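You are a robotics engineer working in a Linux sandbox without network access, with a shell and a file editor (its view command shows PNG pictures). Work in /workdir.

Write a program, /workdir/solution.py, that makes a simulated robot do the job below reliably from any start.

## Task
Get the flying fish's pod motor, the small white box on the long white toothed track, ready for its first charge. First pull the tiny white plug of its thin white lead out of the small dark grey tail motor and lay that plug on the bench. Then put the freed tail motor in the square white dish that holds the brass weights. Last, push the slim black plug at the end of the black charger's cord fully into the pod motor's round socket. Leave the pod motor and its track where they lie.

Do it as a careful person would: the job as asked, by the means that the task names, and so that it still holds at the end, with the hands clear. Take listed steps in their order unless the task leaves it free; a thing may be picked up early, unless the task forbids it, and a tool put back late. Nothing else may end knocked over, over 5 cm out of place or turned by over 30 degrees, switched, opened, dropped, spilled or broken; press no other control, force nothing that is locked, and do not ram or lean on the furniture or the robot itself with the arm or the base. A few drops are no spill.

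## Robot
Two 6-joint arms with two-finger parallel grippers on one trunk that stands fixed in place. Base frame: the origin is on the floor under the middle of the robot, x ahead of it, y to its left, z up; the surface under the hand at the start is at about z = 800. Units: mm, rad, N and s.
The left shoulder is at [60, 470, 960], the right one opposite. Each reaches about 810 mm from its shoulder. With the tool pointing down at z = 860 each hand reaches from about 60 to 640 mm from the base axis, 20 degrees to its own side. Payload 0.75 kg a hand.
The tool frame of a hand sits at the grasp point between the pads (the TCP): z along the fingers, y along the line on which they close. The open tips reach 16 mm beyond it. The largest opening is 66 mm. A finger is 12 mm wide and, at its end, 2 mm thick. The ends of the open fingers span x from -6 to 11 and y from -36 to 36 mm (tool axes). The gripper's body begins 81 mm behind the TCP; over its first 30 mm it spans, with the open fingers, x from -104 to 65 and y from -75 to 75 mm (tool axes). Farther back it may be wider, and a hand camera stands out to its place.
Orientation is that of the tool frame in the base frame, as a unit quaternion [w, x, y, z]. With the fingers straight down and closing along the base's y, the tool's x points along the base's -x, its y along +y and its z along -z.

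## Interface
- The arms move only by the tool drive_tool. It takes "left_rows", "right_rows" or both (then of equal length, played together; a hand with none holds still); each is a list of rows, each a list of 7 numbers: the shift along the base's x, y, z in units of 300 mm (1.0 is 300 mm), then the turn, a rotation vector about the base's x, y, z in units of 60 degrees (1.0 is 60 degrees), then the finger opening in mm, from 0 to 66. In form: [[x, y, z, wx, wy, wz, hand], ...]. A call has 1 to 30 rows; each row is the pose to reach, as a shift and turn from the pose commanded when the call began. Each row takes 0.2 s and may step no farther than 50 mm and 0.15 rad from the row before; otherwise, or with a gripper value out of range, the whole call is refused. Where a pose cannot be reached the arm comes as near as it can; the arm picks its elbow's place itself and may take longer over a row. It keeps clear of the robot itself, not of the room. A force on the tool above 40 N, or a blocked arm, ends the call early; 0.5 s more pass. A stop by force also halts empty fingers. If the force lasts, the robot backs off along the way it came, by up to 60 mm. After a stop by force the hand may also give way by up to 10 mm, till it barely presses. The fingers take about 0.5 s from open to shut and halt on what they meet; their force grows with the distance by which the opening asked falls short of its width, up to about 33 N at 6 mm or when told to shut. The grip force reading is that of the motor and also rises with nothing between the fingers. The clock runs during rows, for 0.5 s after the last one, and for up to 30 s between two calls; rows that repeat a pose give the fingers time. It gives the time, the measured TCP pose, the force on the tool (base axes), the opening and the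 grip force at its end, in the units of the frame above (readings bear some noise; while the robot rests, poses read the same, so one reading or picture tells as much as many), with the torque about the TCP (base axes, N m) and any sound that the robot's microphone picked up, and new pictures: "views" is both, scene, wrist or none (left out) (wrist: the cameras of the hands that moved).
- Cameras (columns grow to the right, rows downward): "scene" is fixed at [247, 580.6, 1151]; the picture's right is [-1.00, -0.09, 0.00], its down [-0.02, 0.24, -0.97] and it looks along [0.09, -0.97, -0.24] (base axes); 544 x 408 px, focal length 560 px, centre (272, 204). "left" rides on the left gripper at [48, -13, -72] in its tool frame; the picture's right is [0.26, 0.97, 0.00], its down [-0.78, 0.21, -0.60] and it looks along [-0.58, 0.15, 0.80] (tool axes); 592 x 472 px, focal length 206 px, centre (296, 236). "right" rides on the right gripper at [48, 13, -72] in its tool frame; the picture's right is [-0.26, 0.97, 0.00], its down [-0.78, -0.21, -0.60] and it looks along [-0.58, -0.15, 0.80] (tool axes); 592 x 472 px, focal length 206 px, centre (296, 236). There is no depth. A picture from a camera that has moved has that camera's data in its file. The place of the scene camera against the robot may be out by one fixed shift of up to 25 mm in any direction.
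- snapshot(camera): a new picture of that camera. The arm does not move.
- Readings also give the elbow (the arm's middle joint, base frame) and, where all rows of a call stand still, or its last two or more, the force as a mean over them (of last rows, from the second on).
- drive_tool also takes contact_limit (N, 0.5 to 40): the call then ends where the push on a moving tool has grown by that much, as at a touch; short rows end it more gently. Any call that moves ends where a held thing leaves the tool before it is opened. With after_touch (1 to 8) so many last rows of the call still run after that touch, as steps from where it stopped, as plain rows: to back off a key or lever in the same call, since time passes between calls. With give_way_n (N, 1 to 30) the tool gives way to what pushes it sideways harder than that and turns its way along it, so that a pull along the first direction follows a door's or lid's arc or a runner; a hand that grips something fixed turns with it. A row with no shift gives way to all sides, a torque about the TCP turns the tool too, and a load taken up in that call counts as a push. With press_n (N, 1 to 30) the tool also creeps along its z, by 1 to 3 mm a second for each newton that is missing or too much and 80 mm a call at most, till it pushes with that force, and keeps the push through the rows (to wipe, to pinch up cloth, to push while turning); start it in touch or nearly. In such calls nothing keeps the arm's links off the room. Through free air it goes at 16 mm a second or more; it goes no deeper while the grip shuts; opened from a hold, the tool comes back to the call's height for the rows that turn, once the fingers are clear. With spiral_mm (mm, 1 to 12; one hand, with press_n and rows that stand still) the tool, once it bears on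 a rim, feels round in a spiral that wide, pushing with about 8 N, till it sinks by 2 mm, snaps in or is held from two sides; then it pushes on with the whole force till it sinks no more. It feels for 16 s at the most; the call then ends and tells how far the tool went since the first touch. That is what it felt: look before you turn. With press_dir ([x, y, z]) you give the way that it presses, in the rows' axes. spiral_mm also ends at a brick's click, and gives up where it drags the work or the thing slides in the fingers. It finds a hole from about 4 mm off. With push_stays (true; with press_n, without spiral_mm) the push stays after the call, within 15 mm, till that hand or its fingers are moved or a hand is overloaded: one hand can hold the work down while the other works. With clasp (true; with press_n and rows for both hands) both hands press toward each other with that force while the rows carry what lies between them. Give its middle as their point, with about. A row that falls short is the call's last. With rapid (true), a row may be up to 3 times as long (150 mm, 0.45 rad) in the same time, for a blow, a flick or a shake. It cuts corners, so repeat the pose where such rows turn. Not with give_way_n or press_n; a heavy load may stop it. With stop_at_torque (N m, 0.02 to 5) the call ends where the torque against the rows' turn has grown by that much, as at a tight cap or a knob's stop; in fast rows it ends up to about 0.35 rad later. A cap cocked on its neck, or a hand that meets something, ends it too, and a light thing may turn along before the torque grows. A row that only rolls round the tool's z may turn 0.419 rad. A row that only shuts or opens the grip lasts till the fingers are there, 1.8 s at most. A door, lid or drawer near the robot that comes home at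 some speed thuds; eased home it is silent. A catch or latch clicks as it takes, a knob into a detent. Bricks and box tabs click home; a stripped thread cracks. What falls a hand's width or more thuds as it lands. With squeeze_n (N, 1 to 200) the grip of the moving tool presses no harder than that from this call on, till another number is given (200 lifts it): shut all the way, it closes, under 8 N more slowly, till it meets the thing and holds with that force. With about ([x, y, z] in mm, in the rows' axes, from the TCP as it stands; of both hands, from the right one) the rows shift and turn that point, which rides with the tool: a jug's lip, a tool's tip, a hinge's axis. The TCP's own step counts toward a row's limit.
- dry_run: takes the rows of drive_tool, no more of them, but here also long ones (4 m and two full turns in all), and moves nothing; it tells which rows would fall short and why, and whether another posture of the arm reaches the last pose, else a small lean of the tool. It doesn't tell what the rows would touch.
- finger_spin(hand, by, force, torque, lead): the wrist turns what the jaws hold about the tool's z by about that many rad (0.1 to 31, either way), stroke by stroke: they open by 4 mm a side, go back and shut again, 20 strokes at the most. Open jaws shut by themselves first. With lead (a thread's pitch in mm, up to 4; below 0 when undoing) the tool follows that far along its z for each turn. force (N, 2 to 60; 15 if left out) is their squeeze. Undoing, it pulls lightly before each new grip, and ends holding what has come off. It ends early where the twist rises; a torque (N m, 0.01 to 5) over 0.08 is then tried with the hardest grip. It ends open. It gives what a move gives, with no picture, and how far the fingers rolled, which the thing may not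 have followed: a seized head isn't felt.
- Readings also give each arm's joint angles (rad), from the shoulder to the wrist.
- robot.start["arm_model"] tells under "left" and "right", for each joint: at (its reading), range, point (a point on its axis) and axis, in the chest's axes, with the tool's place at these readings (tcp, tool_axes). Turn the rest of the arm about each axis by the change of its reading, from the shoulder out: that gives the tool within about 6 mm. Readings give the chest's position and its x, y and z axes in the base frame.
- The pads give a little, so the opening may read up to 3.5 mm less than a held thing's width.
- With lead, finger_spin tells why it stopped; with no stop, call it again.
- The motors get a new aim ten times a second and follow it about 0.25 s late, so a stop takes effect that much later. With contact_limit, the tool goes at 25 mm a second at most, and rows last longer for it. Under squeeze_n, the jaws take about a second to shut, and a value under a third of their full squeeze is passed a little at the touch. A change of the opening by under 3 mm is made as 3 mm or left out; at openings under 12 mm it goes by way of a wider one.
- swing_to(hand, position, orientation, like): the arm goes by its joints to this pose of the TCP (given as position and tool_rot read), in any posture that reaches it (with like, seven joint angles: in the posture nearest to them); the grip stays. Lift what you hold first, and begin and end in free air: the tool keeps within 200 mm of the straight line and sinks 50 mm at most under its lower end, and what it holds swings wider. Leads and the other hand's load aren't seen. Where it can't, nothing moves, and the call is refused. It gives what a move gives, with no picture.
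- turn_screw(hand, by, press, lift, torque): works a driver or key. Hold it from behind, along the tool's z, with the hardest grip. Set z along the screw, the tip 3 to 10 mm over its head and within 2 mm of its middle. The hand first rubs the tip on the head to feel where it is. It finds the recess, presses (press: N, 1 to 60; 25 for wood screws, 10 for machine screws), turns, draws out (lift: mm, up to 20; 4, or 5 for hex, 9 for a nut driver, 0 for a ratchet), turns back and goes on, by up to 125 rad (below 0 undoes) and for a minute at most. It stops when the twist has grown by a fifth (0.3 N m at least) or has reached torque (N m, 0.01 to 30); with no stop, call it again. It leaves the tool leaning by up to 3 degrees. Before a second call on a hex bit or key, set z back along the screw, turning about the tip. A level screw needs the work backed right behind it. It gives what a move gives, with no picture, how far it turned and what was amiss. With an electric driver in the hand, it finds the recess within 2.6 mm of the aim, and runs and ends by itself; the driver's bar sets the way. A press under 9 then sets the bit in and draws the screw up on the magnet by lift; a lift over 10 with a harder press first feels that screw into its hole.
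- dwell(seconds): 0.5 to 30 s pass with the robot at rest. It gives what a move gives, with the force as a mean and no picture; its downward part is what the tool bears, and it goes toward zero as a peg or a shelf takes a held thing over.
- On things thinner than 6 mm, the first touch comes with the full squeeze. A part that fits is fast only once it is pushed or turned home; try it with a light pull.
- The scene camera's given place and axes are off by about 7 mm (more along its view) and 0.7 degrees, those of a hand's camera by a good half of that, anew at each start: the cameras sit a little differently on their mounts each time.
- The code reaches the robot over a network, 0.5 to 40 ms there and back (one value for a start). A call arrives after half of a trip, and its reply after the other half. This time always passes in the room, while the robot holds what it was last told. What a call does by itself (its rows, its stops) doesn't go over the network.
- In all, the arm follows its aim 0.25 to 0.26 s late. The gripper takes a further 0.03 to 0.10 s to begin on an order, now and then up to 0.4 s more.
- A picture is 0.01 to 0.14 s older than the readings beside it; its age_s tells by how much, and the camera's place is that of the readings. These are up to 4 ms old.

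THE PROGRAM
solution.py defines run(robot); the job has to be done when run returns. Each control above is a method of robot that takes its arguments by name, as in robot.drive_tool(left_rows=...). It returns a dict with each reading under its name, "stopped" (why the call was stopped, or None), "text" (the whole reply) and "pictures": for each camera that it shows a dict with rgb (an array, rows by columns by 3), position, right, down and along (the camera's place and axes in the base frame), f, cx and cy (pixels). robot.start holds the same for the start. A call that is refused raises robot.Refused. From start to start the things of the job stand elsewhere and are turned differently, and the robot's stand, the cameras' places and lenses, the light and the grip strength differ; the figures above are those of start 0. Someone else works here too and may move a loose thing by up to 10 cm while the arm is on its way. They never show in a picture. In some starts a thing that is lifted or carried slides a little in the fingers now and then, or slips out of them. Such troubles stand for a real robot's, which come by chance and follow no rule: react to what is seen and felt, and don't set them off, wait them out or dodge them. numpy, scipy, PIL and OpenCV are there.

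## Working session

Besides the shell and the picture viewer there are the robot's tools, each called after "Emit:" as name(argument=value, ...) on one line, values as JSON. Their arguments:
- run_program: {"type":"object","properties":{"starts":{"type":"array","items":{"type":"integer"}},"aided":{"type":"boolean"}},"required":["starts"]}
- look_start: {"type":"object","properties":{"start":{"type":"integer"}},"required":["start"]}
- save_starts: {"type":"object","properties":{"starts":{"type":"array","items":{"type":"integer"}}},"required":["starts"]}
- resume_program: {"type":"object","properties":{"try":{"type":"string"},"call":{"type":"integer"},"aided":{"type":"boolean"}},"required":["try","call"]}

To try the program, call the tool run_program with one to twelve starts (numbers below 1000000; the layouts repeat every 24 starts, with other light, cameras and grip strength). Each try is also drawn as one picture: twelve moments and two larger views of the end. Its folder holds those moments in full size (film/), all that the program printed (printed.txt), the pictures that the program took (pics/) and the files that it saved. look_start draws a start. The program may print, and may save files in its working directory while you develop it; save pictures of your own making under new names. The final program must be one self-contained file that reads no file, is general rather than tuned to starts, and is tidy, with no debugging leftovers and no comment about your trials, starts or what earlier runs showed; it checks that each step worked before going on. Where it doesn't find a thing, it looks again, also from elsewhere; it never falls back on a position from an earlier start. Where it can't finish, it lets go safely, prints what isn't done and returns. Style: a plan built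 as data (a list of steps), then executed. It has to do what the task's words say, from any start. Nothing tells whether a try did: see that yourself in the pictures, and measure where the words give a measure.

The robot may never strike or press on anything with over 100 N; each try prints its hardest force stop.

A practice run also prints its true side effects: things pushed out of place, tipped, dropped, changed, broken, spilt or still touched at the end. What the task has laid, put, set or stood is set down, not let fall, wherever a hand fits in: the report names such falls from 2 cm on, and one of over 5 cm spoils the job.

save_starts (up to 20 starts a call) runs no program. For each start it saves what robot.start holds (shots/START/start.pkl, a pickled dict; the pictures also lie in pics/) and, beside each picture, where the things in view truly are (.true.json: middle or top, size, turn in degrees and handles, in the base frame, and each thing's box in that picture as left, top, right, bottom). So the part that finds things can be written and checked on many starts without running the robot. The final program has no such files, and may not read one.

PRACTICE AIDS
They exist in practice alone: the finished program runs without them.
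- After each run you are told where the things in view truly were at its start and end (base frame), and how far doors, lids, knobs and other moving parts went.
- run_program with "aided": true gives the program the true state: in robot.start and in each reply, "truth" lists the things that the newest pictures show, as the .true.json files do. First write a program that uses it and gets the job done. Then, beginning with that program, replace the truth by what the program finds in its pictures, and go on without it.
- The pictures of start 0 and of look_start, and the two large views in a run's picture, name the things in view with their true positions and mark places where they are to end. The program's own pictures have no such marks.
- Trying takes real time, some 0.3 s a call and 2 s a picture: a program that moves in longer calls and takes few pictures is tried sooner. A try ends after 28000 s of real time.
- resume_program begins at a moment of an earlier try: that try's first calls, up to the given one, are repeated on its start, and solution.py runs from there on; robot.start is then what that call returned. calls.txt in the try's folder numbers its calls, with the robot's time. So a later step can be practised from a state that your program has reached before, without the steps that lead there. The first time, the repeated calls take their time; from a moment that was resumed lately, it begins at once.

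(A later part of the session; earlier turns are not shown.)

```bash
cd /workdir; cat src/d_*.py src/e_*.py
```

```text
# ---------------------------------------------------------------- arms

JOINTS = [0, 1, 3, 4, 5, 6]
WRIST_REACH = 595.0
DEAD_BAND = np.array([3, 18, 8, 3, 5, 3]) * 1e-3


def aim(tip, heading, lean):
    """Tool poses with the fingertips at tip, the camera facing heading and the fingers slanting that way."""
    slant = pose(-np.asarray(lean)[..., None] * np.array([0, 1, 0])) @ pose((np.pi, 0, 0))
    return upright(*np.moveaxis(np.asarray(tip, float), -1, 0), heading) @ slant @ shift(*-TIP)


def tip_of(tools):
    return apply(tools, [TIP])[..., 0, :]


def camera_pose(picture):
    axes = np.transpose([picture[name] for name in ("right", "down", "along")])
    return pose(Rotation.from_matrix(axes).as_rotvec(), picture["position"])


class Arm:
    """Kinematics and readings of one arm, and the estimated errors of its joints and camera."""

    def __init__(self, side, start):
        self.side = side
        model = start["arm_model"][side]
        chest = pose(Rotation.from_matrix(np.transpose(start["chest axes"])).as_rotvec(),
                     start["chest position"])
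        self.rest = np.array(model["at"])[JOINTS]
        self.limits = np.array(model["range"])[JOINTS]
        self.points = apply(chest, model["point"])[JOINTS]
        self.axes = np.array(model["axis"])[JOINTS] @ chest[:3, :3].T
        self.axes /= norm(self.axes, axis=1)[:, None]
        self.rest_tool = chest @ pose(Rotation.from_matrix(np.transpose(model["tool_axes"])).as_rotvec(),
                                      model["tcp"])
        self.shoulder = self.points[1]
        self.wrist_length = (place(self.rest_tool) - self.points[4]) @ self.rest_tool[:3, 2]
        self.read(start)
        self.offsets = np.zeros(6)
        self.command, self.way = self.joints, np.zeros(6)
        self.band = np.array([-DEAD_BAND, DEAD_BAND])
        self.asked_opening = min(self.opening, 66.0)
        self.mount = inv(self.reading) @ camera_pose(start["pictures"][side])
        self.calibrated = False

    def read(self, reply):
        w, x, y, z = reply[self.side + "_tool_rot"]
        self.reading = pose(Rotation.from_quat([x, y, z, w]).as_rotvec(), reply[self.side + "_position"])
        self.joints = self.inverse(self.reading, np.array(reply[self.side + "_joint angles"])[JOINTS])
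        self.opening = reply[self.side + "_grip_width"]
        self.force = np.array(reply[self.side + "_wrist_force"])

    @property
    def tool(self):
        return self.forward(self.joints + self.offsets)[0]

    @property
    def camera(self):
        return self.tool @ self.mount

    def forward(self, joints):
        """The tool's pose, and the joints' axes and points on them."""
        chain, axes, points = np.eye(4), [], []
        for index, (axis, point) in enumerate(zip(self.axes, self.points)):
            turn = pose((joints - self.rest)[..., index, None] * axis)
            turn[..., :3, 3] = point - turn[..., :3, :3] @ point
            chain = chain @ turn
            axes.append(chain[..., :3, :3] @ axis)
            points.append(chain[..., :3, :3] @ point + place(chain))
        return chain @ self.rest_tool, np.stack(axes, -2), np.stack(points, -2)

    def rates(self, at):
        """The twist, in its own frame, of a pose that rides on the tool, per turn of each joint."""
        _, axes, points = self.forward(self.joints + self.offsets)
        return np.hstack([axes @ at[:3, :3], np.cross(axes, place(at) - points) @ at[:3, :3]]).T

    def inverse(self, tools, joints):
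        """The joint angles near the given ones that bring the tool nearest to these poses."""
        for _ in range(25):
            there, axes, points = self.forward(joints)
            miss = np.concatenate([200 * turn_of(tools @ inv(there)), place(tools) - place(there)], -1)
            rates = np.concatenate([200 * axes, np.cross(axes, place(there)[..., None, :] - points)], -1)
            normal = rates @ np.swapaxes(rates, -1, -2) + 50 * np.eye(6)
            step = np.linalg.solve(normal, rates @ miss[..., None])[..., 0]
            joints = joints + step / np.maximum(1, np.abs(step).max(-1, keepdims=True) / 0.4)
            if np.abs(step).max() < 1e-5:
                break
        return joints

    def wrist(self, tools):
        """The wrist's centre as seen from the shoulder."""
        return place(tools) - self.wrist_length * tools[..., :3, 2] - self.shoulder

    def bearing(self, tools):
        wrist = self.wrist(tools)
        return np.arctan2(wrist[..., 1], wrist[..., 0])

    def roll(self, tools):
        """The hand's yaw against the arm's plane; the last joint keeps it from passing a half turn."""
        return wrap(np.arctan2(-tools[..., 0, 1], tools[..., 1, 1]) - self.bearing(tools))

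    def posture(self, tools):
        """Joint angles for these poses, with the elbow up and the wrist bent down."""
        seed = np.zeros(tools.shape[:-2] + (6,)) + (0, 0.5, 1.4, 0, 1.0, 0)
        for joint, angle in ((0, self.bearing), (5, self.roll)):
            seed[..., joint] = self.rest[joint] + np.sign(self.axes[joint, 2]) * (
                angle(tools) - angle(self.rest_tool))
        return self.inverse(tools, seed)

    def path(self, goal, step):
        """Tool poses on a straight way to the goal, turning the way that the last joint allows."""
        start = self.tool
        spin = self.roll(goal) - self.roll(start) + wrap(self.bearing(goal) - self.bearing(start))
        rest = turn_of(pose(-spin * UP) @ goal @ inv(start))
        way = tip_of(goal) - tip_of(start)
        count = int(np.ceil(max(norm(way) / step, (abs(spin) + norm(rest)) / 0.09, 1)))
        share = np.arange(1, count + 1)[:, None] / count
        turned = pose(share * spin * UP) @ pose(share * rest) @ pose(turn_of(start))
        tools = pose(at=tip_of(start) + share * way) @ turned @ shift(*-TIP)
        wrist = self.wrist(tools)
        tools[:, :2, 3] -= wrist[:, :2] * np.maximum(1 - WRIST_REACH / norm(wrist, axis=1), 0)[:, None]
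        return tools

    def rows(self, tools):
        """Rows through these poses. Each joint's command leads it by its dead band, the way it turns."""
        before = self.forward(self.command)[0]
        low, high = self.band.mean(0) + 0.9 * (self.band - self.band.mean(0))
        joints, lead, commands = self.joints, self.command - self.joints, []
        self.way, play = np.zeros(6), np.zeros(6)
        for tool in tools:
            step = self.inverse(tool, joints + self.offsets) - self.offsets - joints
            joints, play = joints + step, np.clip(play + step / 0.0012, -1, 1)
            self.way = np.where(np.abs(play) == 1, play, self.way)
            lead = np.select([play == 1, play == -1], [np.maximum(lead, high), np.minimum(lead, low)], lead)
            commands.append(joints + lead)
        self.command = commands[-1]
        commands = self.forward(np.array(commands))[0]
        return np.c_[(place(commands) - place(before)) / 300, turn_of(commands @ inv(before)) / (60 * DEG),
                     [self.asked_opening] * len(commands)].tolist()

    def rebase(self):
        """Notes that the robot has set the command to where the arm stands."""
        self.command, self.band = self.joints, self.band - self.band.mean(0)

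    def review(self, moved):
        """Learns the edges of the dead bands from how far the joints that slid trail their command."""
        lead = self.command - self.joints
        width = self.band[1] - self.band[0]
        for edge, way in enumerate((-1, 1)):
            slid = (self.way == way) & (way * moved > 0.004)
            seen = np.clip(way * (lead - self.band[1 - edge]), 1.4 * DEAD_BAND, 3 * DEAD_BAND)
            width = np.where(slid & (np.abs(moved) < 0.05), (width + 2 * seen) / 3, width)
            self.band[edge, slid], self.band[1 - edge, slid] = lead[slid], (lead - way * width)[slid]
        self.way = np.zeros(6)

# ---------------------------------------------------------------- what is known

JOINT_PLAY = np.diag((np.array([0.3, 0.3, 0.4, 0.7, 0.7, 0.7]) * DEG) ** 2)
MODEL_ERROR = spread(0.3, 0.3)


def on_surface(turn, slide):
    """Covariance of a thing that stands on a surface."""
    return spread((0.3, 0.3, turn), (slide, slide, 0.3))


class Thing:
    """A thing's shape and its pose: in the base frame, or in the tool frame of the arm that holds it."""

    def __init__(self, name, shape, width, quality_to_track, quality_to_find, surface=BENCH):
        self.name, self.shape, self.width, self.surface = name, SHAPES[shape], width, surface
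        self.quality_to_track, self.quality_to_find = quality_to_track, quality_to_find
        self.local = self.holder = self.taken_from = None

    def accepts(self, match):
        return (bool(match) and match.quality > self.quality_to_track
                and match.shown > 0.2 and match.surprise < 45)

    def forget(self):
        self.local = self.holder = None

    @property
    def at(self):
        return self.holder.tool @ self.local if self.holder else self.local

    def parts(self):
        return [apply(self.at, points) for points in self.shape.parts]


class World:
    """Kalman filter over the arms' joint offsets and the things' poses."""

    def __init__(self, arms, things):
        self.arms, self.things = arms, things
        self.slot = {owner: slice(6 * index, 6 * index + 6) for index, owner in enumerate(arms + things)}
        self.covariance = np.eye(6 * len(self.slot)) * (2.2 * DEG) ** 2

    def loosen(self, owner, covariance):
        self.covariance[self.slot[owner], self.slot[owner]] += covariance

    def assume(self, thing, at, covariance, holder=None):
        """Starts afresh with a thing at this pose in the base frame."""
        thing.holder, thing.local = holder, inv(holder.tool) @ at if holder else at
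        self.covariance[self.slot[thing]] = self.covariance[:, self.slot[thing]] = 0
        self.loosen(thing, covariance)

    def expect(self, arm, thing):
        """A thing's pose in an arm's camera, its dependence on the state, and its covariance."""
        rates = np.zeros((6, len(self.covariance)))
        rates[:, self.slot[thing]] = np.eye(6)
        rates[:, self.slot[arm]] = -arm.rates(thing.at)
        if thing.holder:
            rates[:, self.slot[thing.holder]] += thing.holder.rates(thing.at)
        return inv(arm.camera) @ thing.at, rates, rates @ self.covariance @ rates.T + MODEL_ERROR

    def learn(self, arm, thing, match):
        guess, rates, doubt = self.expect(arm, thing)
        gain = self.covariance @ rates.T @ inv(doubt)
        change = gain @ twist_of(inv(guess) @ match.at)
        self.covariance -= gain @ (doubt - inv(inv(doubt) + match.information)) @ gain.T
        self.covariance = (self.covariance + self.covariance.T) / 2
        for other in self.arms:
            other.offsets = other.offsets + change[self.slot[other]]
        for other in self.known():
            other.local = nudged(other.local, change[self.slot[other]])

    def known(self):
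        return [thing for thing in self.things if thing.local is not None]

    def prepare(self, view, arm, thing=None):
        """Marks what the hands and the other held things hide from this arm's camera."""
        parts = [apply(other.tool, points) for other in self.arms for points in hand_parts(other.opening)
                 if other is not arm or points[:, 0].max() < 40]
        parts += [points for other in self.known() if other.holder and other is not thing
                  for points in other.parts()]
        view.cover([apply(inv(arm.camera), points) for points in parts])

    def track(self, view, arm, thing):
        """Matches a thing near where it is expected."""
        self.prepare(view, arm, thing)
        guess, _, doubt = self.expect(arm, thing)
        return view.match(thing.shape, guess, doubt)

    def in_sight(self, view, arm, thing):
        """Whether enough of a thing should show, from near and steep enough, for a safe match."""
        self.prepare(view, arm, thing)
        sight = place(arm.camera) - place(thing.at)
        return (norm(sight) < min(420, 2 * sight[2])
                and view.share_shown(thing.shape, inv(arm.camera) @ thing.at) > 0.6)

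    def search(self, view, arm, thing, region, turns):
        """The best match of a thing standing anywhere in a region (x range, y range) at these yaws."""
        self.prepare(view, arm, thing)
        eye = inv(arm.camera)
        tile = np.clip(0.3 * (place(arm.camera)[2] - thing.surface), 30, 90)
        x, y, yaw = grid(*(np.arange(low + tile / 2, high + tile / 2, tile) for low, high in region), turns)
        trials = upright(x, y, thing.surface, yaw)
        there = place(eye @ trials)
        inside = np.all(np.abs(view.project(there) - view.centre) < view.centre + 20, 1)
        trials = eye @ trials[inside & (norm(there, axis=1) < 450)]
        best = best_of(view.refine(thing.shape, at, *self.standing(arm, thing, at))
                       for at in view.candidates(thing.shape, trials, on_surface(0, tile / 5))[:12])
        return best and best_of(view.match(thing.shape, *self.standing(arm, thing, at))
                                for at in (best.at, thing.shape.reversed(best.at)))

    def standing(self, arm, thing, at):
        """Guess and covariance for a thing seen at a rough pose, given only what it stands on."""
        found = arm.camera @ at
        eye, middle = place(arm.camera), apply(found, [thing.shape.middle])[0]
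        middle = eye + (middle - eye) * (thing.surface + thing.shape.middle[2] - eye[2]) / (middle - eye)[2]
        found = upright(*middle, yaw_of(found)) @ shift(*-thing.shape.middle)
        rates = arm.rates(found)
        doubt = rates @ self.covariance[self.slot[arm], self.slot[arm]] @ rates.T + on_surface(5, 5)
        return inv(arm.camera) @ found, doubt

    def adopt(self, arm, thing, match):
        """Takes over a match of a thing whose place was not known."""
        found = arm.camera @ match.at
        self.assume(thing, upright(*place(found)[:2], thing.surface, yaw_of(found)), on_surface(30, 50))
        self.learn(arm, thing, match)


def match_fingers(view, arm):
    """Matches the outline of the open fingers, which shows where the camera really sits."""
    fingers = Shape([(points, DARK) for points in pair(FINGER_END, arm.opening)], step=0.7, creases=False,
                    keep=lambda x, y, z: z > (-15 if x > 0 else -29))
    view.cover([])
    return view.match(fingers, inv(arm.mount), spread(0.3, (3.0, 3.0, 4.0)))



def find_weights(view, dish_at):
    """Where weights stand in the dish's frame: brass up their near side, and none round their foot."""
    warmth = (view.rgb[..., 0] - view.rgb[..., 2]) / (3 * view.grey + 30)
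    x, y = grid(*[np.arange(-40, 40.1, 1)] * 2)
    eye = place(inv(dish_at))
    frames = dish_at @ upright(x, y, DISH_FLOOR, np.arctan2(eye[1] - y, eye[0] - x))

    def warmth_at(radius, angles, heights):
        angle, z = grid(np.array(angles) * DEG, heights)
        points = np.c_[radius * np.cos(angle), radius * np.sin(angle), z]
        return sample(warmth, view.project(apply(frames, points)))

    side = warmth_at(WEIGHT_RADIUS - 0.7, (-70, -35, 0, 35, 70), (4, 8, 12))
    around = warmth_at(WEIGHT_RADIUS + 1.5, (-90, -45, 0, 45, 90), [0])
    plain = np.median(side)
    side, around = (np.clip((values - plain - 0.02) / 0.1, 0, 1).mean(1) for values in (side, around))
    score, centres, weights = side - around, np.c_[x, y], []
    while score.max() > 0.3:
        distance = norm(centres - centres[score.argmax()], axis=1)
        weights.append(centres[(distance < 4) & (score > 0.85 * score.max())].mean(0))
        score[distance < 2 * WEIGHT_RADIUS] = 0
    return weights
```

```bash
cd /workdir; cat src/f_*.py src/g_*.py
```

```text
# ---------------------------------------------------------------- choosing grips and places

def edge_points(parts, step):
    return Shape([(points, PLAIN) for points in parts], step).point


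def hand_points(opening):
    return np.vstack([edge_points(hand_parts(opening), 30), edge_points(pair(FINGER_END, opening), 8)])


def block(at, xs, ys, top):
    """An obstacle: an upright prism over a rectangle in the frame at."""
    return inv(at @ shift(np.mean(xs), np.mean(ys))), np.array([np.ptp(xs) / 2, np.ptp(ys) / 2, top])


def clearance(poses, points, obstacles):
    """For each pose, the least distance of these points of it from the obstacles."""
    least = np.full(poses.shape[:-2], 100.0)
    for frame, size in obstacles:
        there = apply(frame @ poses, points)
        there[..., :2] = np.abs(there[..., :2])
        least = np.minimum(least, norm(np.maximum(there - size, 0), axis=-1).min(-1))
    return least


def ease(arm, tools, opening, obstacles, room=12.0):
    """How well an arm takes these poses: 1 is with comfort, 0 is at one of its limits."""
    result = np.minimum((WRIST_REACH - norm(arm.wrist(tools), axis=-1)) / 30, 1)
    near = result > 0
    if near.any():
        tools = tools[near]
        joints = arm.posture(tools) - arm.offsets
        to_limit = np.minimum(joints - arm.limits[:, 0], arm.limits[:, 1] - joints).min(-1)
        body_height = apply(tools, np.vstack(HAND_BODY))[..., 2].min(-1) - BENCH
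        free = clearance(tools, hand_points(opening), obstacles)
        result[near] = np.min([result[near], (to_limit - 0.05) / 0.2, (joints[:, 4] - 0.15) / 0.25,
                               (body_height - 30) / 15, free / room - 0.1], 0)
    return result


def motor_grip(side, lean):
    """The tool in the motor's frame, across the gearbox; side 1 is from the end with the lead."""
    return aim((0, 0, 16.5), side * np.pi / 2, lean)


MOTOR_OPENING = 40
HOLDING_GRIP = motor_grip(-1, 32 * DEG)
LEAD_PLUG_GRIP = aim((0, -40.3, 12), np.pi / 2, 32 * DEG)
PULL_LENGTH = 35.0
WEIGHT_OPENING, WEIGHT_SHIFT = 24, 35.0
POD_GRIP = aim((-0.3, 7, 25), -np.pi / 2, 33 * DEG)
PLUG_GRIP = aim((0, 1.0, 4.9), np.pi / 2, 32 * DEG)


def best_carry(arms, start, goals, worth, obstacles, room=12.0):
    """The best way to carry the motor to one of the goals: (score, arm, grip, goal)."""
    options = []
    for arm, side, lean in itertools.product(arms, (1, -1), (24, 30, 36)):
        grip = motor_grip(side, lean * DEG)
        first = ease(arm, (start @ grip)[None], MOTOR_OPENING, obstacles)[0]
        if first > 0:
            score = np.minimum(first, ease(arm, goals @ grip, GEARBOX_WIDTH + 6, obstacles, room))
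            turn = np.abs(arm.roll(goals @ grip) - arm.roll(start @ grip))
            score = np.where(turn < 2.2, np.minimum(score, worth), -1)
            index = np.argmax(score - 0.03 * turn)
            options.append((score[index] - 0.03 * turn[index] - 0.002 * lean, arm, grip, goals[index]))
    return max(options, key=lambda option: option[0], default=(-1, None, None, None))


def spots_around(start, obstacles):
    """Free places on the bench for the motor around its present one, and how free each is."""
    x, y, yaw = grid(np.arange(-135, 136, 15), np.arange(-135, 136, 15), np.arange(-60, 61, 15) * DEG)
    spots = upright(x + place(start)[0], y + place(start)[1], BENCH, yaw + yaw_of(start))
    free = clearance(spots, edge_points([box(about(16), (-85, 42), (0, 1))], 12), obstacles) / 20 - 0.1
    return spots[free > 0.3], np.minimum(free[free > 0.3], 1)


def gap_to_motor(spots, weights):
    """The distance between the motor's foot and weights."""
    beyond = np.abs(apply(inv(spots), np.insert(weights, 2, 0, axis=-1))[..., :2]) - MOTOR_FOOT
    return norm(np.maximum(beyond, 0), axis=-1) - WEIGHT_RADIUS


def room_in_dish(spots, weights):
    """The motor's least distance from the walls and the weights; all is in the dish's frame."""
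    corners = apply(spots, box(about(MOTOR_FOOT[0]), about(MOTOR_FOOT[1]), [0]))[..., :2]
    to_walls = 8 - norm(np.maximum(np.abs(corners) - (DISH_INSIDE - 8), 0), axis=-1)
    return np.hstack([to_walls, gap_to_motor(spots, np.reshape(weights, (-1, 2)))]).min(1)


def wall_spots(across, along):
    """Poses for the motor along each wall of the dish, both ways round."""
    wall, way = (angles[:, None] for angles in grid(np.arange(4) * np.pi / 2, [0, np.pi]))
    return upright(0, 0, 0, wall) @ upright(across, along, DISH_FLOOR, way)


def berths(weights):
    """The roomiest pose for the motor along each wall, with the room it leaves."""
    across, along = grid(np.arange(15, 28, 0.5), np.arange(-3, 3.1, 1))
    spots = wall_spots(across, along)
    rooms = np.array([room_in_dish(row, weights) for row in spots])
    best = np.arange(len(spots)), np.argmax(rooms - 0.02 * np.abs(along), axis=1)
    return spots[best], rooms[best]


def new_place_for(weight, others, berth):
    """A place near by in the dish where a weight is clear of the berth, the walls and the others."""
    places = np.transpose(grid(*[np.arange(-30, 30.1, 2)] * 2))
    room = np.min([gap_to_motor(berth, places) - 2, DISH_INSIDE - np.abs(places).max(1) - 13,
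                   *(norm(places - other, axis=1) - 18 for other in others)], 0)
    way = norm(places - weight, axis=1)
    return places[np.argmax(np.where(way <= WEIGHT_SHIFT, np.minimum(room, 7) - 0.1 * way, -np.inf))]


def best_grip(arms, grips, frames, opening, obstacles, room=12.0):
    """The arm and the grip, of those listed in the order of preference, that suit all these frames."""
    scores = np.array([np.min([ease(arm, at @ grips, opening, obstacles, room) for at in frames], 0)
                       for arm in arms])
    turns = np.array([np.abs(arm.roll(frames[0] @ grips) - arm.roll(arm.tool)) for arm in arms])
    scores *= 1 - 0.2 * np.linspace(0, 1, len(grips)) - 0.04 * turns
    arm, grip = np.unravel_index(scores.argmax(), scores.shape)
    return scores.max(), arms[arm], grips[grip]


def all_round(tip, leans):
    lean, heading = grid(np.array(leans) * DEG, np.arange(0, 360, 15) * DEG)
    return aim(tip, heading, lean)


# ---------------------------------------------------------------- moving and looking

TRAVEL_HEIGHT = BENCH + 95
WORK_AREA = ((230, 680), (-420, 260))
ALL_YAWS = np.arange(0, 360, 8) * DEG
SLIP = spread((3, 0.7, 0.7), (0.3, 2, 2))


def lookout(x, y):
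    """A pose from which the camera overlooks the bench around (x, y)."""
    return aim((x - 25, y, BENCH + 185), np.pi, -15 * DEG)


class Worker:
    """Moves the arms and keeps the world up to date."""

    def __init__(self, robot):
        self.robot = robot
        self.left, self.right = self.arms = [Arm(side, robot.start) for side in ("left", "right")]
        self.pod = Thing("pod motor", "pod", 30, 0.55, 0.66)
        self.dish = Thing("dish", "dish", 100, 0.5, 0.61)
        self.motor = Thing("tail motor", "plugged motor", GEARBOX_WIDTH, 0.38, 0.52)
        self.plug = Thing("charger plug", "plug", 2 * PLUG_RADIUS, 0.4, 0.61)
        self.weight = Thing("weight", "weight", 2 * WEIGHT_RADIUS, 0.4, 1, BENCH + DISH_FLOOR)
        self.world = World(self.arms, [self.pod, self.dish, self.motor, self.plug, self.weight])
        self.weights = []
        self.view = None

    def held_by(self, arm):
        return next((thing for thing in self.world.known() if thing.holder is arm), None)

    def take_in(self, reply, driven):
        for arm in self.arms:
            before = arm.joints
            arm.read(reply)
            share = min(1, norm(arm.joints - before) / 0.5)
            self.world.loosen(arm, share * JOINT_PLAY)
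            if self.held_by(arm):
                self.world.loosen(self.held_by(arm), share * SLIP)
            if reply["stopped"] and arm in driven:
                arm.rebase()
            else:
                arm.review(arm.joints - before)
        return reply

    def drive(self, paths, **options):
        """Plays tool paths, {arm: poses}, together; gives the last reply."""
        length = max(map(len, paths.values()))
        for first in range(0, length, 28):
            indices = [*range(first, min(first + 28, length))]
            indices.append(indices[-1])
            rows = {arm.side + "_rows": arm.rows(path[np.minimum(indices, len(path) - 1)])
                    for arm, path in paths.items()}
            reply = self.take_in(self.robot.drive_tool(views="none", **rows, **options), paths)
            if reply["stopped"] and not options:
                raise Trouble(f"a move was stopped: {reply['stopped']}")
        return reply

    def move(self, arm, goal, step=30.0, within=4.0):
        """Goes straight to a pose and trims the place until the readings are within this distance."""
        for _ in range(6):
            self.drive({arm: arm.path(goal, step)})
            miss = norm(tip_of(goal) - tip_of(arm.tool))
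            if miss < within:
                return
            if miss > 45:
                raise Trouble(f"the {arm.side} arm does not follow")
            step = min(step, 5.0)

    def travel(self, arm, goal, height=TRAVEL_HEIGHT):
        """Goes to a pose by way of a safe height for the fingertips."""
        for end in (arm.tool, goal):
            rise = height - tip_of(end)[2]
            if rise > 3:
                self.move(arm, shift(z=rise) @ end, 25, 6.0)
        self.move(arm, goal, 25)

    def stay(self, arm, rows, views="none", **options):
        still = {arm.side + "_rows": [[0.0] * 6 + [arm.asked_opening]] * rows}
        return self.take_in(self.robot.drive_tool(views=views, **still, **options), [arm])

    def set_fingers(self, arm, opening):
        arm.asked_opening = float(np.clip(opening, 0, 66))
        self.stay(arm, 3)

    def park(self, *arms):
        for arm in arms:
            goal = lookout(320, 0.6 * arm.shoulder[1])
            if norm(place(goal) - place(arm.tool)) > 25:
                self.travel(arm, goal)

    def make_way_for(self, arm):
        self.park(*(other for other in self.arms if other is not arm))

    def look(self, arm, *wanted):
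        """Takes a picture and learns from the things in it; gives the wanted ones that it missed."""
        self.view = View(self.stay(arm, 1, "wrist")["pictures"][arm.side])
        if not arm.calibrated:
            fingers = match_fingers(self.view, arm)
            if fingers and fingers.quality > 0.8:
                arm.mount, arm.calibrated = inv(fingers.at), True
        missed = list(wanted)
        for thing in [*wanted, *(thing for thing in self.world.known() if thing not in wanted)]:
            self.world.loosen(thing, spread((0, 0, 0.3), (0.3, 0.3, 0)))
            if thing in wanted or self.world.in_sight(self.view, arm, thing):
                match = self.world.track(self.view, arm, thing)
                if thing.accepts(match) and (thing in wanted or match.surprise < 20):
                    self.world.learn(arm, thing, match)
                    missed = [other for other in missed if other is not thing]
        return missed

    def see(self, arm, *things):
        for thing in self.look(arm, *things):
            raise Lost(thing)

    def discover(self, arm, thing):
        """Searches the arm's last picture for a thing whose place is not known."""
        match = self.world.search(self.view, arm, thing, WORK_AREA, ALL_YAWS)
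        if thing.accepts(match) and match.quality > thing.quality_to_find and match.shown > 0.7:
            self.world.adopt(arm, thing, match)

    def inspect(self, thing):
        """Looks at a thing from near by, clear of the fingers; gives the arm that looks."""
        views = all_round((0, 0, 10), (10, 20, 30, 40)) @ shift(-15, 0, -130)
        _, arm, view = best_grip(self.arms, views, [shift(*place(thing.at))], 66, [])
        self.make_way_for(arm)
        arm.asked_opening = 66.0
        self.travel(arm, shift(*place(thing.at)) @ view)
        self.see(arm, thing)
        return arm

    def servo(self, arm, things, goal, within, step=6.0, tries=5):
        """Looks and moves until the fingertips are at goal(), a pose worked out from these things."""
        for attempt in range(tries + 1):
            self.see(arm, *things)
            miss = inv(arm.tool) @ goal()
            if norm(tip_of(miss) - TIP) < within and norm(turn_of(miss)) < 2.5 * DEG:
                return
            if attempt < tries:
                self.move(arm, goal(), step, 0.7 * within)
        if norm(tip_of(miss) - TIP) > 2 * within:
            raise Trouble(f"the {arm.side} hand does not get to its place")

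    def obstacles(self, *left_out, weights=None):
        walls = ((46, 50), (-50, -46))
        blocks = {self.pod: [((-16, 25), about(28), 45), (about(11), about(175), 8)],
                  self.motor: [(about(16), about(42), 57)],
                  self.plug: [(about(5), about(21), 9)],
                  self.dish: [*[(wall, about(50), DISH_RIM) for wall in walls],
                              *[(about(50), wall, DISH_RIM) for wall in walls],
                              *[((x - 5, x + 5), (y - 5, y + 5), DISH_FLOOR + WEIGHT_HEIGHT)
                                for x, y in (self.weights if weights is None else weights)]]}
        return [block(thing.at, *size) for thing in self.world.known() if thing not in left_out
                for size in blocks.get(thing, [])]

    def reach(self, arm, thing, grip, opening, within=1.5, from_above=False):
        """Brings the open fingers around a thing, to a tool pose given in its frame."""
        def short_by(distance):
            return thing.at @ (shift(z=distance) @ grip if from_above else grip @ shift(z=-distance))

        arm.asked_opening = opening
        self.travel(arm, short_by(45))
        self.servo(arm, [thing], lambda: short_by(45), 5.0, 12.0)
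        self.move(arm, short_by(4), 8.0)
        self.servo(arm, [thing], lambda: short_by(0), within, 3.0)

    def pinch(self, arm, width, what):
        self.set_fingers(arm, 0)
        if not width - 4 <= arm.opening <= width + 2.5:
            raise Trouble(f"the {arm.side} fingers shut to {arm.opening} mm on the {what}")

    def grasp(self, arm, thing):
        """Shuts the fingers on a thing, which centres and squares it between them."""
        thing.taken_from = thing.at
        self.pinch(arm, thing.width, thing.name)
        local = inv(arm.tool) @ thing.at
        across = local[:3, 0] * np.sign(local[1, 0])
        local = pose(np.cross(across, (0, 1, 0)), TIP) @ shift(*-TIP) @ local
        local[1, 3] -= apply(local, [thing.shape.parts[0].mean(0)])[0, 1]
        self.world.assume(thing, arm.tool @ local, spread(1.5, 1.0), arm)

    def carry(self, thing, goal, lift):
        """Carries a held thing to this height above a pose, keeping it at least that high on the way."""
        arm = thing.holder
        over = shift(z=lift) @ goal @ inv(thing.local)
        self.travel(arm, over, tip_of(over)[2])

    def lower(self, arm, goal):
        """Goes down to a pose that lies just beyond a touch, without pressing on."""
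        self.drive({arm: arm.path(goal, 3.0)})
        if tip_of(arm.tool)[2] > tip_of(goal)[2] + 6:
            self.drive({arm: arm.path(goal, 3.0)})

    def set_down(self, thing, goal, opening):
        """Lowers a held thing onto the surface at a pose and lets go of it there."""
        arm = thing.holder
        self.lower(arm, shift(z=-3) @ goal @ inv(thing.local))
        if place(thing.at)[2] > place(goal)[2] + 7:
            raise Trouble(f"the {thing.name} does not get down to its place")
        self.world.assume(thing, upright(*place(thing.at)[:2], place(goal)[2], yaw_of(thing.at)),
                          spread((1.5, 1.5, 3), (2, 2, 1)))
        self.back_off(arm, opening)

    def back_off(self, arm, opening):
        """Opens the fingers, lifts them out and draws them back."""
        self.set_fingers(arm, opening)
        self.move(arm, shift(z=25) @ arm.tool, 6.0, 8.0)
        self.move(arm, arm.tool @ shift(z=-35), 12.0, 12.0)
```

```bash
cd /workdir; cat src/h_*.py; cat dbg.py exp.py mk.sh build.sh d.sh sub.py
```

```text
# ---------------------------------------------------------------- the steps of the job

LOOKOUTS = [((470, 70), (490, -170)), ((350, 50), (360, -230)), ((540, 130), (450, -300)),
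            ((380, 0), (300, -330))]
ENOUGH_ROOM = 2.3


class Job(Worker):
    def survey(self):
        """Looks over the bench with both hands until every thing is found."""
        def missing():
            return [thing for thing in (self.pod, self.dish, self.motor, self.plug) if thing.local is None]

        for spots in LOOKOUTS:
            if not missing():
                return
            for arm in self.arms:
                arm.asked_opening = 66.0
            self.drive({arm: arm.path(lookout(*spot), 30) for arm, spot in zip(self.arms, spots)})
            for arm in self.arms:
                self.look(arm)
                for thing in missing():
                    self.discover(arm, thing)
        for thing in missing():
            raise Lost(thing)

    def take_motor(self, arm, grip):
        self.make_way_for(arm)
        self.reach(arm, self.motor, grip, MOTOR_OPENING)
        self.grasp(arm, self.motor)

    def stage(self):
        """Moves the tail motor to where the left hand can hold it while the right one pulls its plug."""
        motor, obstacles = self.motor, self.obstacles(self.motor)
        spots, free = spots_around(motor.at, obstacles)
        worth = np.min([free, ease(self.left, spots @ HOLDING_GRIP, MOTOR_OPENING, obstacles),
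                        ease(self.right, spots @ LEAD_PLUG_GRIP, 26, obstacles)], 0)
        worth -= 0.001 * norm(place(spots) - place(motor.at), axis=1)
        score, arm, grip, goal = best_carry(self.arms, motor.at, spots, worth, obstacles)
        if score < 0:
            raise Trouble("there is no place for the tail motor that both hands reach")
        self.take_motor(arm, grip)
        self.carry(motor, goal, 14)
        self.servo(arm, [motor], lambda: shift(z=14) @ goal @ inv(motor.local), 4.0)
        self.set_down(motor, goal, MOTOR_OPENING)
        self.see(arm, motor)

    def unplug(self):
        left, right, motor = self.left, self.right, self.motor
        self.travel(right, motor.at @ shift(y=-70, z=60) @ LEAD_PLUG_GRIP)
        self.reach(left, motor, HOLDING_GRIP, MOTOR_OPENING)
        self.grasp(left, motor)
        self.see(left, motor)
        self.reach(right, motor, LEAD_PLUG_GRIP, 26)
        self.pinch(right, 6.5, "lead's plug")
        self.look(right, motor)
        self.move(right, motor.at @ shift(y=-PULL_LENGTH) @ inv(motor.at) @ right.tool, 3.0)
        motor.shape = SHAPES["motor"]
        self.look(left, motor)
        self.look(right, motor)
        self.lower(right, shift(z=BENCH + 1 - tip_of(right.tool)[2]) @ right.tool)
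        self.back_off(right, 22)
        self.look(right, motor)
        self.set_down(motor, upright(*place(motor.at)[:2], BENCH, yaw_of(motor.at)), MOTOR_OPENING)
        self.see(left, motor)

    def way_into_dish(self, spots, worth, weights=None):
        return best_carry(self.arms, self.motor.at, self.dish.at @ spots, worth,
                          self.obstacles(self.motor, weights=weights), 5.0)

    def free_berth(self):
        spots, rooms = berths(self.weights)
        return self.way_into_dish(spots, np.where(rooms > ENOUGH_ROOM, np.minimum(rooms / 4, 1), -1))

    def make_room(self):
        """Shifts weights a little within the dish until the motor fits along one of its walls."""
        for _ in range(4):
            arm = self.inspect(self.dish)
            self.weights = find_weights(self.view, inv(arm.camera) @ self.dish.at)
            if self.free_berth()[0] > 0:
                return
            options = []
            for berth in wall_spots(DISH_INSIDE - MOTOR_FOOT[0] - ENOUGH_ROOM, 0)[:, 0]:
                in_way = gap_to_motor(berth, np.array(self.weights)) < ENOUGH_ROOM
                if in_way.any():
                    weight, others = self.weights[in_way.argmax()], np.delete(self.weights, in_way.argmax(), 0)
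                    places = [weight, new_place_for(weight, others, berth)]
                    frames = [self.dish.at @ shift(*spot, DISH_FLOOR) for spot in places]
                    score, arm, grip = best_grip(self.arms, all_round((0, 0, 6), (20, 27, 34)), frames,
                                                 WEIGHT_OPENING, self.obstacles(weights=others), 5.0)
                    score = min(score, self.way_into_dish(berth[None], 1, others)[0]) / in_way.sum()
                    options.append((score, arm, grip, *frames))
            score, *how = max(options, key=lambda option: option[0], default=[-1])
            if score < 0:
                break
            self.shift_weight(*how)
        raise Trouble("there is no room for the tail motor in the dish")

    def shift_weight(self, arm, grip, start, goal):
        weight, dish = self.weight, self.dish
        goal = inv(dish.at) @ goal
        square = pose(np.arctan2(grip[1, 1], grip[0, 1]) * UP)
        self.world.assume(weight, start @ square, on_surface(0.5, 2))
        grip = inv(square) @ grip
        self.make_way_for(arm)
        self.reach(arm, weight, grip, WEIGHT_OPENING, from_above=True)
        self.grasp(arm, weight)
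        spot = upright(*place(dish.at @ goal), yaw_of(weight.at))
        self.carry(weight, spot, 6)
        self.set_down(weight, spot, WEIGHT_OPENING)
        weight.forget()

    def stow(self):
        motor, dish = self.motor, self.dish
        score, arm, grip, goal = self.free_berth()
        if score < 0:
            raise Trouble("there is no room for the tail motor in the dish")
        berth = inv(dish.at) @ goal
        self.take_motor(arm, grip)
        self.carry(motor, dish.at @ berth, 27)
        for height, within in ((27, 2.5), (17, 1.3)):
            self.servo(arm, [motor, dish], lambda: shift(z=height) @ dish.at @ berth @ inv(motor.local),
                       within, 3.0)
        self.set_down(motor, dish.at @ berth, GEARBOX_WIDTH + 9)
        self.see(arm, motor, dish)

    def plug_offset(self):
        """Where the charger plug's tip is from the socket's mouth, by both cameras; y is its depth."""
        self.see(self.right, self.pod, self.plug)
        self.look(self.left, self.pod, self.plug)
        return apply(inv(self.pod.at) @ self.plug.at, [(0, PLUG_TIP, PLUG_RADIUS)])[0] - SOCKET

    def before_socket(self, gap, above=0.0):
        return self.pod.at @ shift(*SOCKET) @ shift(y=-gap - PLUG_TIP, z=above - PLUG_RADIUS)

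    def connect(self):
        left, right, pod, plug = self.left, self.right, self.pod, self.plug

        def tool_at(gap, above=0.0):
            return self.before_socket(gap, above) @ inv(plug.local)

        self.make_way_for(right)
        self.reach(right, plug, PLUG_GRIP, 30)
        self.lower(right, shift(z=-3) @ right.tool)
        self.grasp(right, plug)
        self.see(right, plug)
        self.carry(plug, self.before_socket(50), 4)
        self.see(right, pod, plug)
        self.reach(left, pod, POD_GRIP, 58)
        self.pinch(left, pod.width, pod.name)
        self.world.loosen(pod, on_surface(2, 1.5))
        self.see(left, pod)
        for gap, above in ((14, 2), (6, 1)):
            self.move(right, tool_at(gap, above), 3.0, 1.5)
            self.plug_offset()
        for _ in range(6):
            self.move(right, tool_at(3), 1.5, 1.0)
            if norm(self.plug_offset()[::2]) < 0.9:
                break
        self.drive({right: right.path(tool_at(-6), 1.0)})
        self.world.loosen(pod, on_surface(0.5, 1))
        offset = self.plug_offset()
        way = (right.reading @ inv(right.tool) @ pod.at)[:3, 1]
        self.stay(right, 12, press_n=14, press_dir=way.tolist())
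        right.rebase()
        plug.shape = SHAPES["seated plug"]
        self.world.loosen(pod, on_surface(2, 3))
        self.world.assume(plug, self.before_socket(PLUG_SHOULDER - PLUG_TIP), spread(3, 4))
        self.back_off(right, 24)
        self.back_off(left, 58)
        self.plug_offset()


# ================= DEBUG =================
import pickle,time,traceback
np.set_printoptions(precision=1,suppress=True,linewidth=220)
import builtins
_F=[]
def print(*a,**k):
    if not _F: _F.append(open('dbg.txt','w'))
    builtins.print(*a,file=_F[0],flush=True)
    if k.get('loud'): builtins.print(*a)
LOG=[];STATE=dict(n=0,items=[],line='',t0=time.time())
def _overlay(view,items):
    o=cv2.resize(view.rgb[:340,96:496,::-1],None,fx=2,fy=2,interpolation=cv2.INTER_CUBIC);o=(255*(np.clip(o,0,255)/255)**.75).astype('u1');off=np.array([96,0]);s=2
    for shape,at,ok in items:
        _,px,n,t,wt=view.edges(shape,at)
        for p,ww in list(zip((px-off)*s+.5,wt))[::2]:
            if ww>0 and abs(p).max()<5000: cv2.circle(o,(int(p[0]*8),int(p[1]*8)),4,(0,255,0) if ok else (0,0,255),-1,cv2.LINE_AA,3)
    return o
class Rec:
    def __init__(s,r): s.r=r;s.start=r.start;s.Refused=r.Refused;s.keep('start',{},r.start)
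    def keep(s,name,kw,o):
        e={k:v for k,v in o.items() if k!='pictures'};e['pictures']={c:{k:(cv2.imencode('.png',v)[1] if k=='rgb' else v) for k,v in p.items()} for c,p in o.get('pictures',{}).items()};LOG.append((name,kw,e))
    def __getattr__(s,name):
        def f(**kw):
            o=getattr(s.r,name)(**kw);s.keep(name,kw,o)
            if o.get('stopped') or 'reach' in o['text'] or o.get('sound') or 'heard' in o['text']: print('   !',len(LOG)-1,o.get('stopped'),[l for l in o['text'].split('\n') if not l.startswith(('left','right','chest','clock'))])
            return o
        return f
VERBOSE=True
def _wrap(cls,name):
    def deco(f):
        old=getattr(cls,name);setattr(cls,name,lambda *a,**k:f(old,*a,**k))
    return deco
@_wrap(Worker,'drive')
def _(old,s,paths,**k):
    o=old(s,paths,**k)
    for a,p in paths.items():
        if VERBOSE: print('%3d mv %s n%d t%.0f'%(len(LOG)-1,a.side[0],len(p),o['clock']),tip_of(a.tool),'err',tip_of(a.tool)-tip_of(p[-1]),turn_of(a.tool@inv(p[-1]))/DEG,'F',a.force.round(),'w',a.opening)
    return o
@_wrap(Worker,'set_fingers')
def _(old,s,a,w):
    old(s,a,w);print('%3d fingers %s %.0f ->'%(len(LOG)-1,a.side[0],w),a.opening,LOG[-1][2][a.side+'_grip_force'],tip_of(a.tool),'F',a.force.round())
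@_wrap(World,'track')
def _(old,s,v,a,t):
    g,_,d=s.expect(a,t);m=old(s,v,a,t);LOG[-1][2].setdefault('tracks',[]).append(dict(name=t.name,side=a.side,shape=[k for k in SHAPES if SHAPES[k] is t.shape][0],guess=g,doubt=d,free=np.packbits(v.free>0),at=m and m.at,q=m and m.quality,ok=t.accepts(m),held=t.holder and t.holder.side,cam=a.camera,tool=a.tool))
    if m:
        e=twist_of(inv(g)@m.at);STATE['line']+=' | %s d%.0f q%.2f s%.2f e%.1f/%.1f m%.0f%s'%(t.name[:4],norm(place(g)),m.quality,m.shown,norm(e[3:]),norm(e[:3])/DEG,m.surprise,'' if t.accepts(m) else ' X');STATE['items'].append((t.shape,m.at,t.accepts(m)))
    else: STATE['line']+=' | %s none'%t.name[:4]
    return m
@_wrap(World,'search')
def _(old,s,v,a,t,*r):
    m=old(s,v,a,t,*r);print('    search',t.name,m and ('q%.2f s%.2f m%.0f'%(m.quality,m.shown,m.surprise),place(a.camera@m.at),round(yaw_of(a.camera@m.at)/DEG)));return m
@_wrap(Job,'plug_offset')
def _(old,s):
    r=old(s);print('    REL',r,turn_of(inv(s.pod.at)@s.plug.at)/DEG);return r
_fw=find_weights
def find_weights(*a):
    r=_fw(*a);print('    weights',np.array(r).tolist() and np.array(r).round(1).tolist());return r
@_wrap(Worker,'look')
def _(old,s,a,*w,**k):
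    STATE.update(items=[],line='');r=old(s,a,*w,**k);n=len(LOG)-1;print('%3d look %s'%(n,a.side[0])+STATE['line'])
    o=_overlay(s.view,STATE['items']);cv2.putText(o,'%d %s'%(n,a.side[0]),(4,24),0,.8,(0,255,255),2);cv2.imwrite('o%03d.jpg'%n,o);return r
def finish(job):
    for t in job.world.known(): print('est',t.name,place(t.at),round(yaw_of(t.at)/DEG,1))
    print('offsets',[a.offsets/DEG for a in job.arms],'calls',len(LOG),'real',round(time.time()-STATE['t0']))
    pickle.dump(LOG,open('log.pkl','wb'))
def run(robot):
    job=Job(Rec(robot));s=job
    try:
        for f in (s.survey,s.stage,s.unplug,s.make_room,s.stow,s.connect): print('==',f.__name__);f()
    except Exception: print(traceback.format_exc()[-500:],loud=True)
    finish(job)
#!/bin/bash
cd /workdir; ./build.sh; cat core.py dbg.py ${1:-exp.py} > solution.py; python3 -c "import solution"
#!/bin/bash
cd /workdir; cat src/[a-y]_*.py > core.py
#!/bin/bash
# d.sh RUN START [from to] : compact debug log
f=$(printf "/workdir/runs/%03d_start%s/dbg.txt" $1 $2)
awk -v a=${3:-0} -v b=${4:-9999} '{ if ($1+0>0) n=$1+0; if (n>=a && n<=b) print }' $f | sed -E 's/ +/ /g; s/\[ /[/g; s/ \]/]/g; s/(err \[[^]]*\]) \[[^]]*\]/\1/; s/\.([] ])/\1/g; s/array//g' | cut -c1-${W:-130} | { if [ -n "$Q" ]; then grep -v ' mv '; else cat; fi; }
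def sub(f,a,b):
    f='/workdir/src/'+f if '/' not in f else f
    s=open(f).read();assert a in s,(f,a);open(f,'w').write(s.replace(a,b,1))
def cut(f,a,b,new):
    f='/workdir/src/'+f if '/' not in f else f
    s=open(f).read();i=s.index(a);j=s.index(b,i) if b else len(s);open(f,'w').write(s[:i]+new+s[j:])
```

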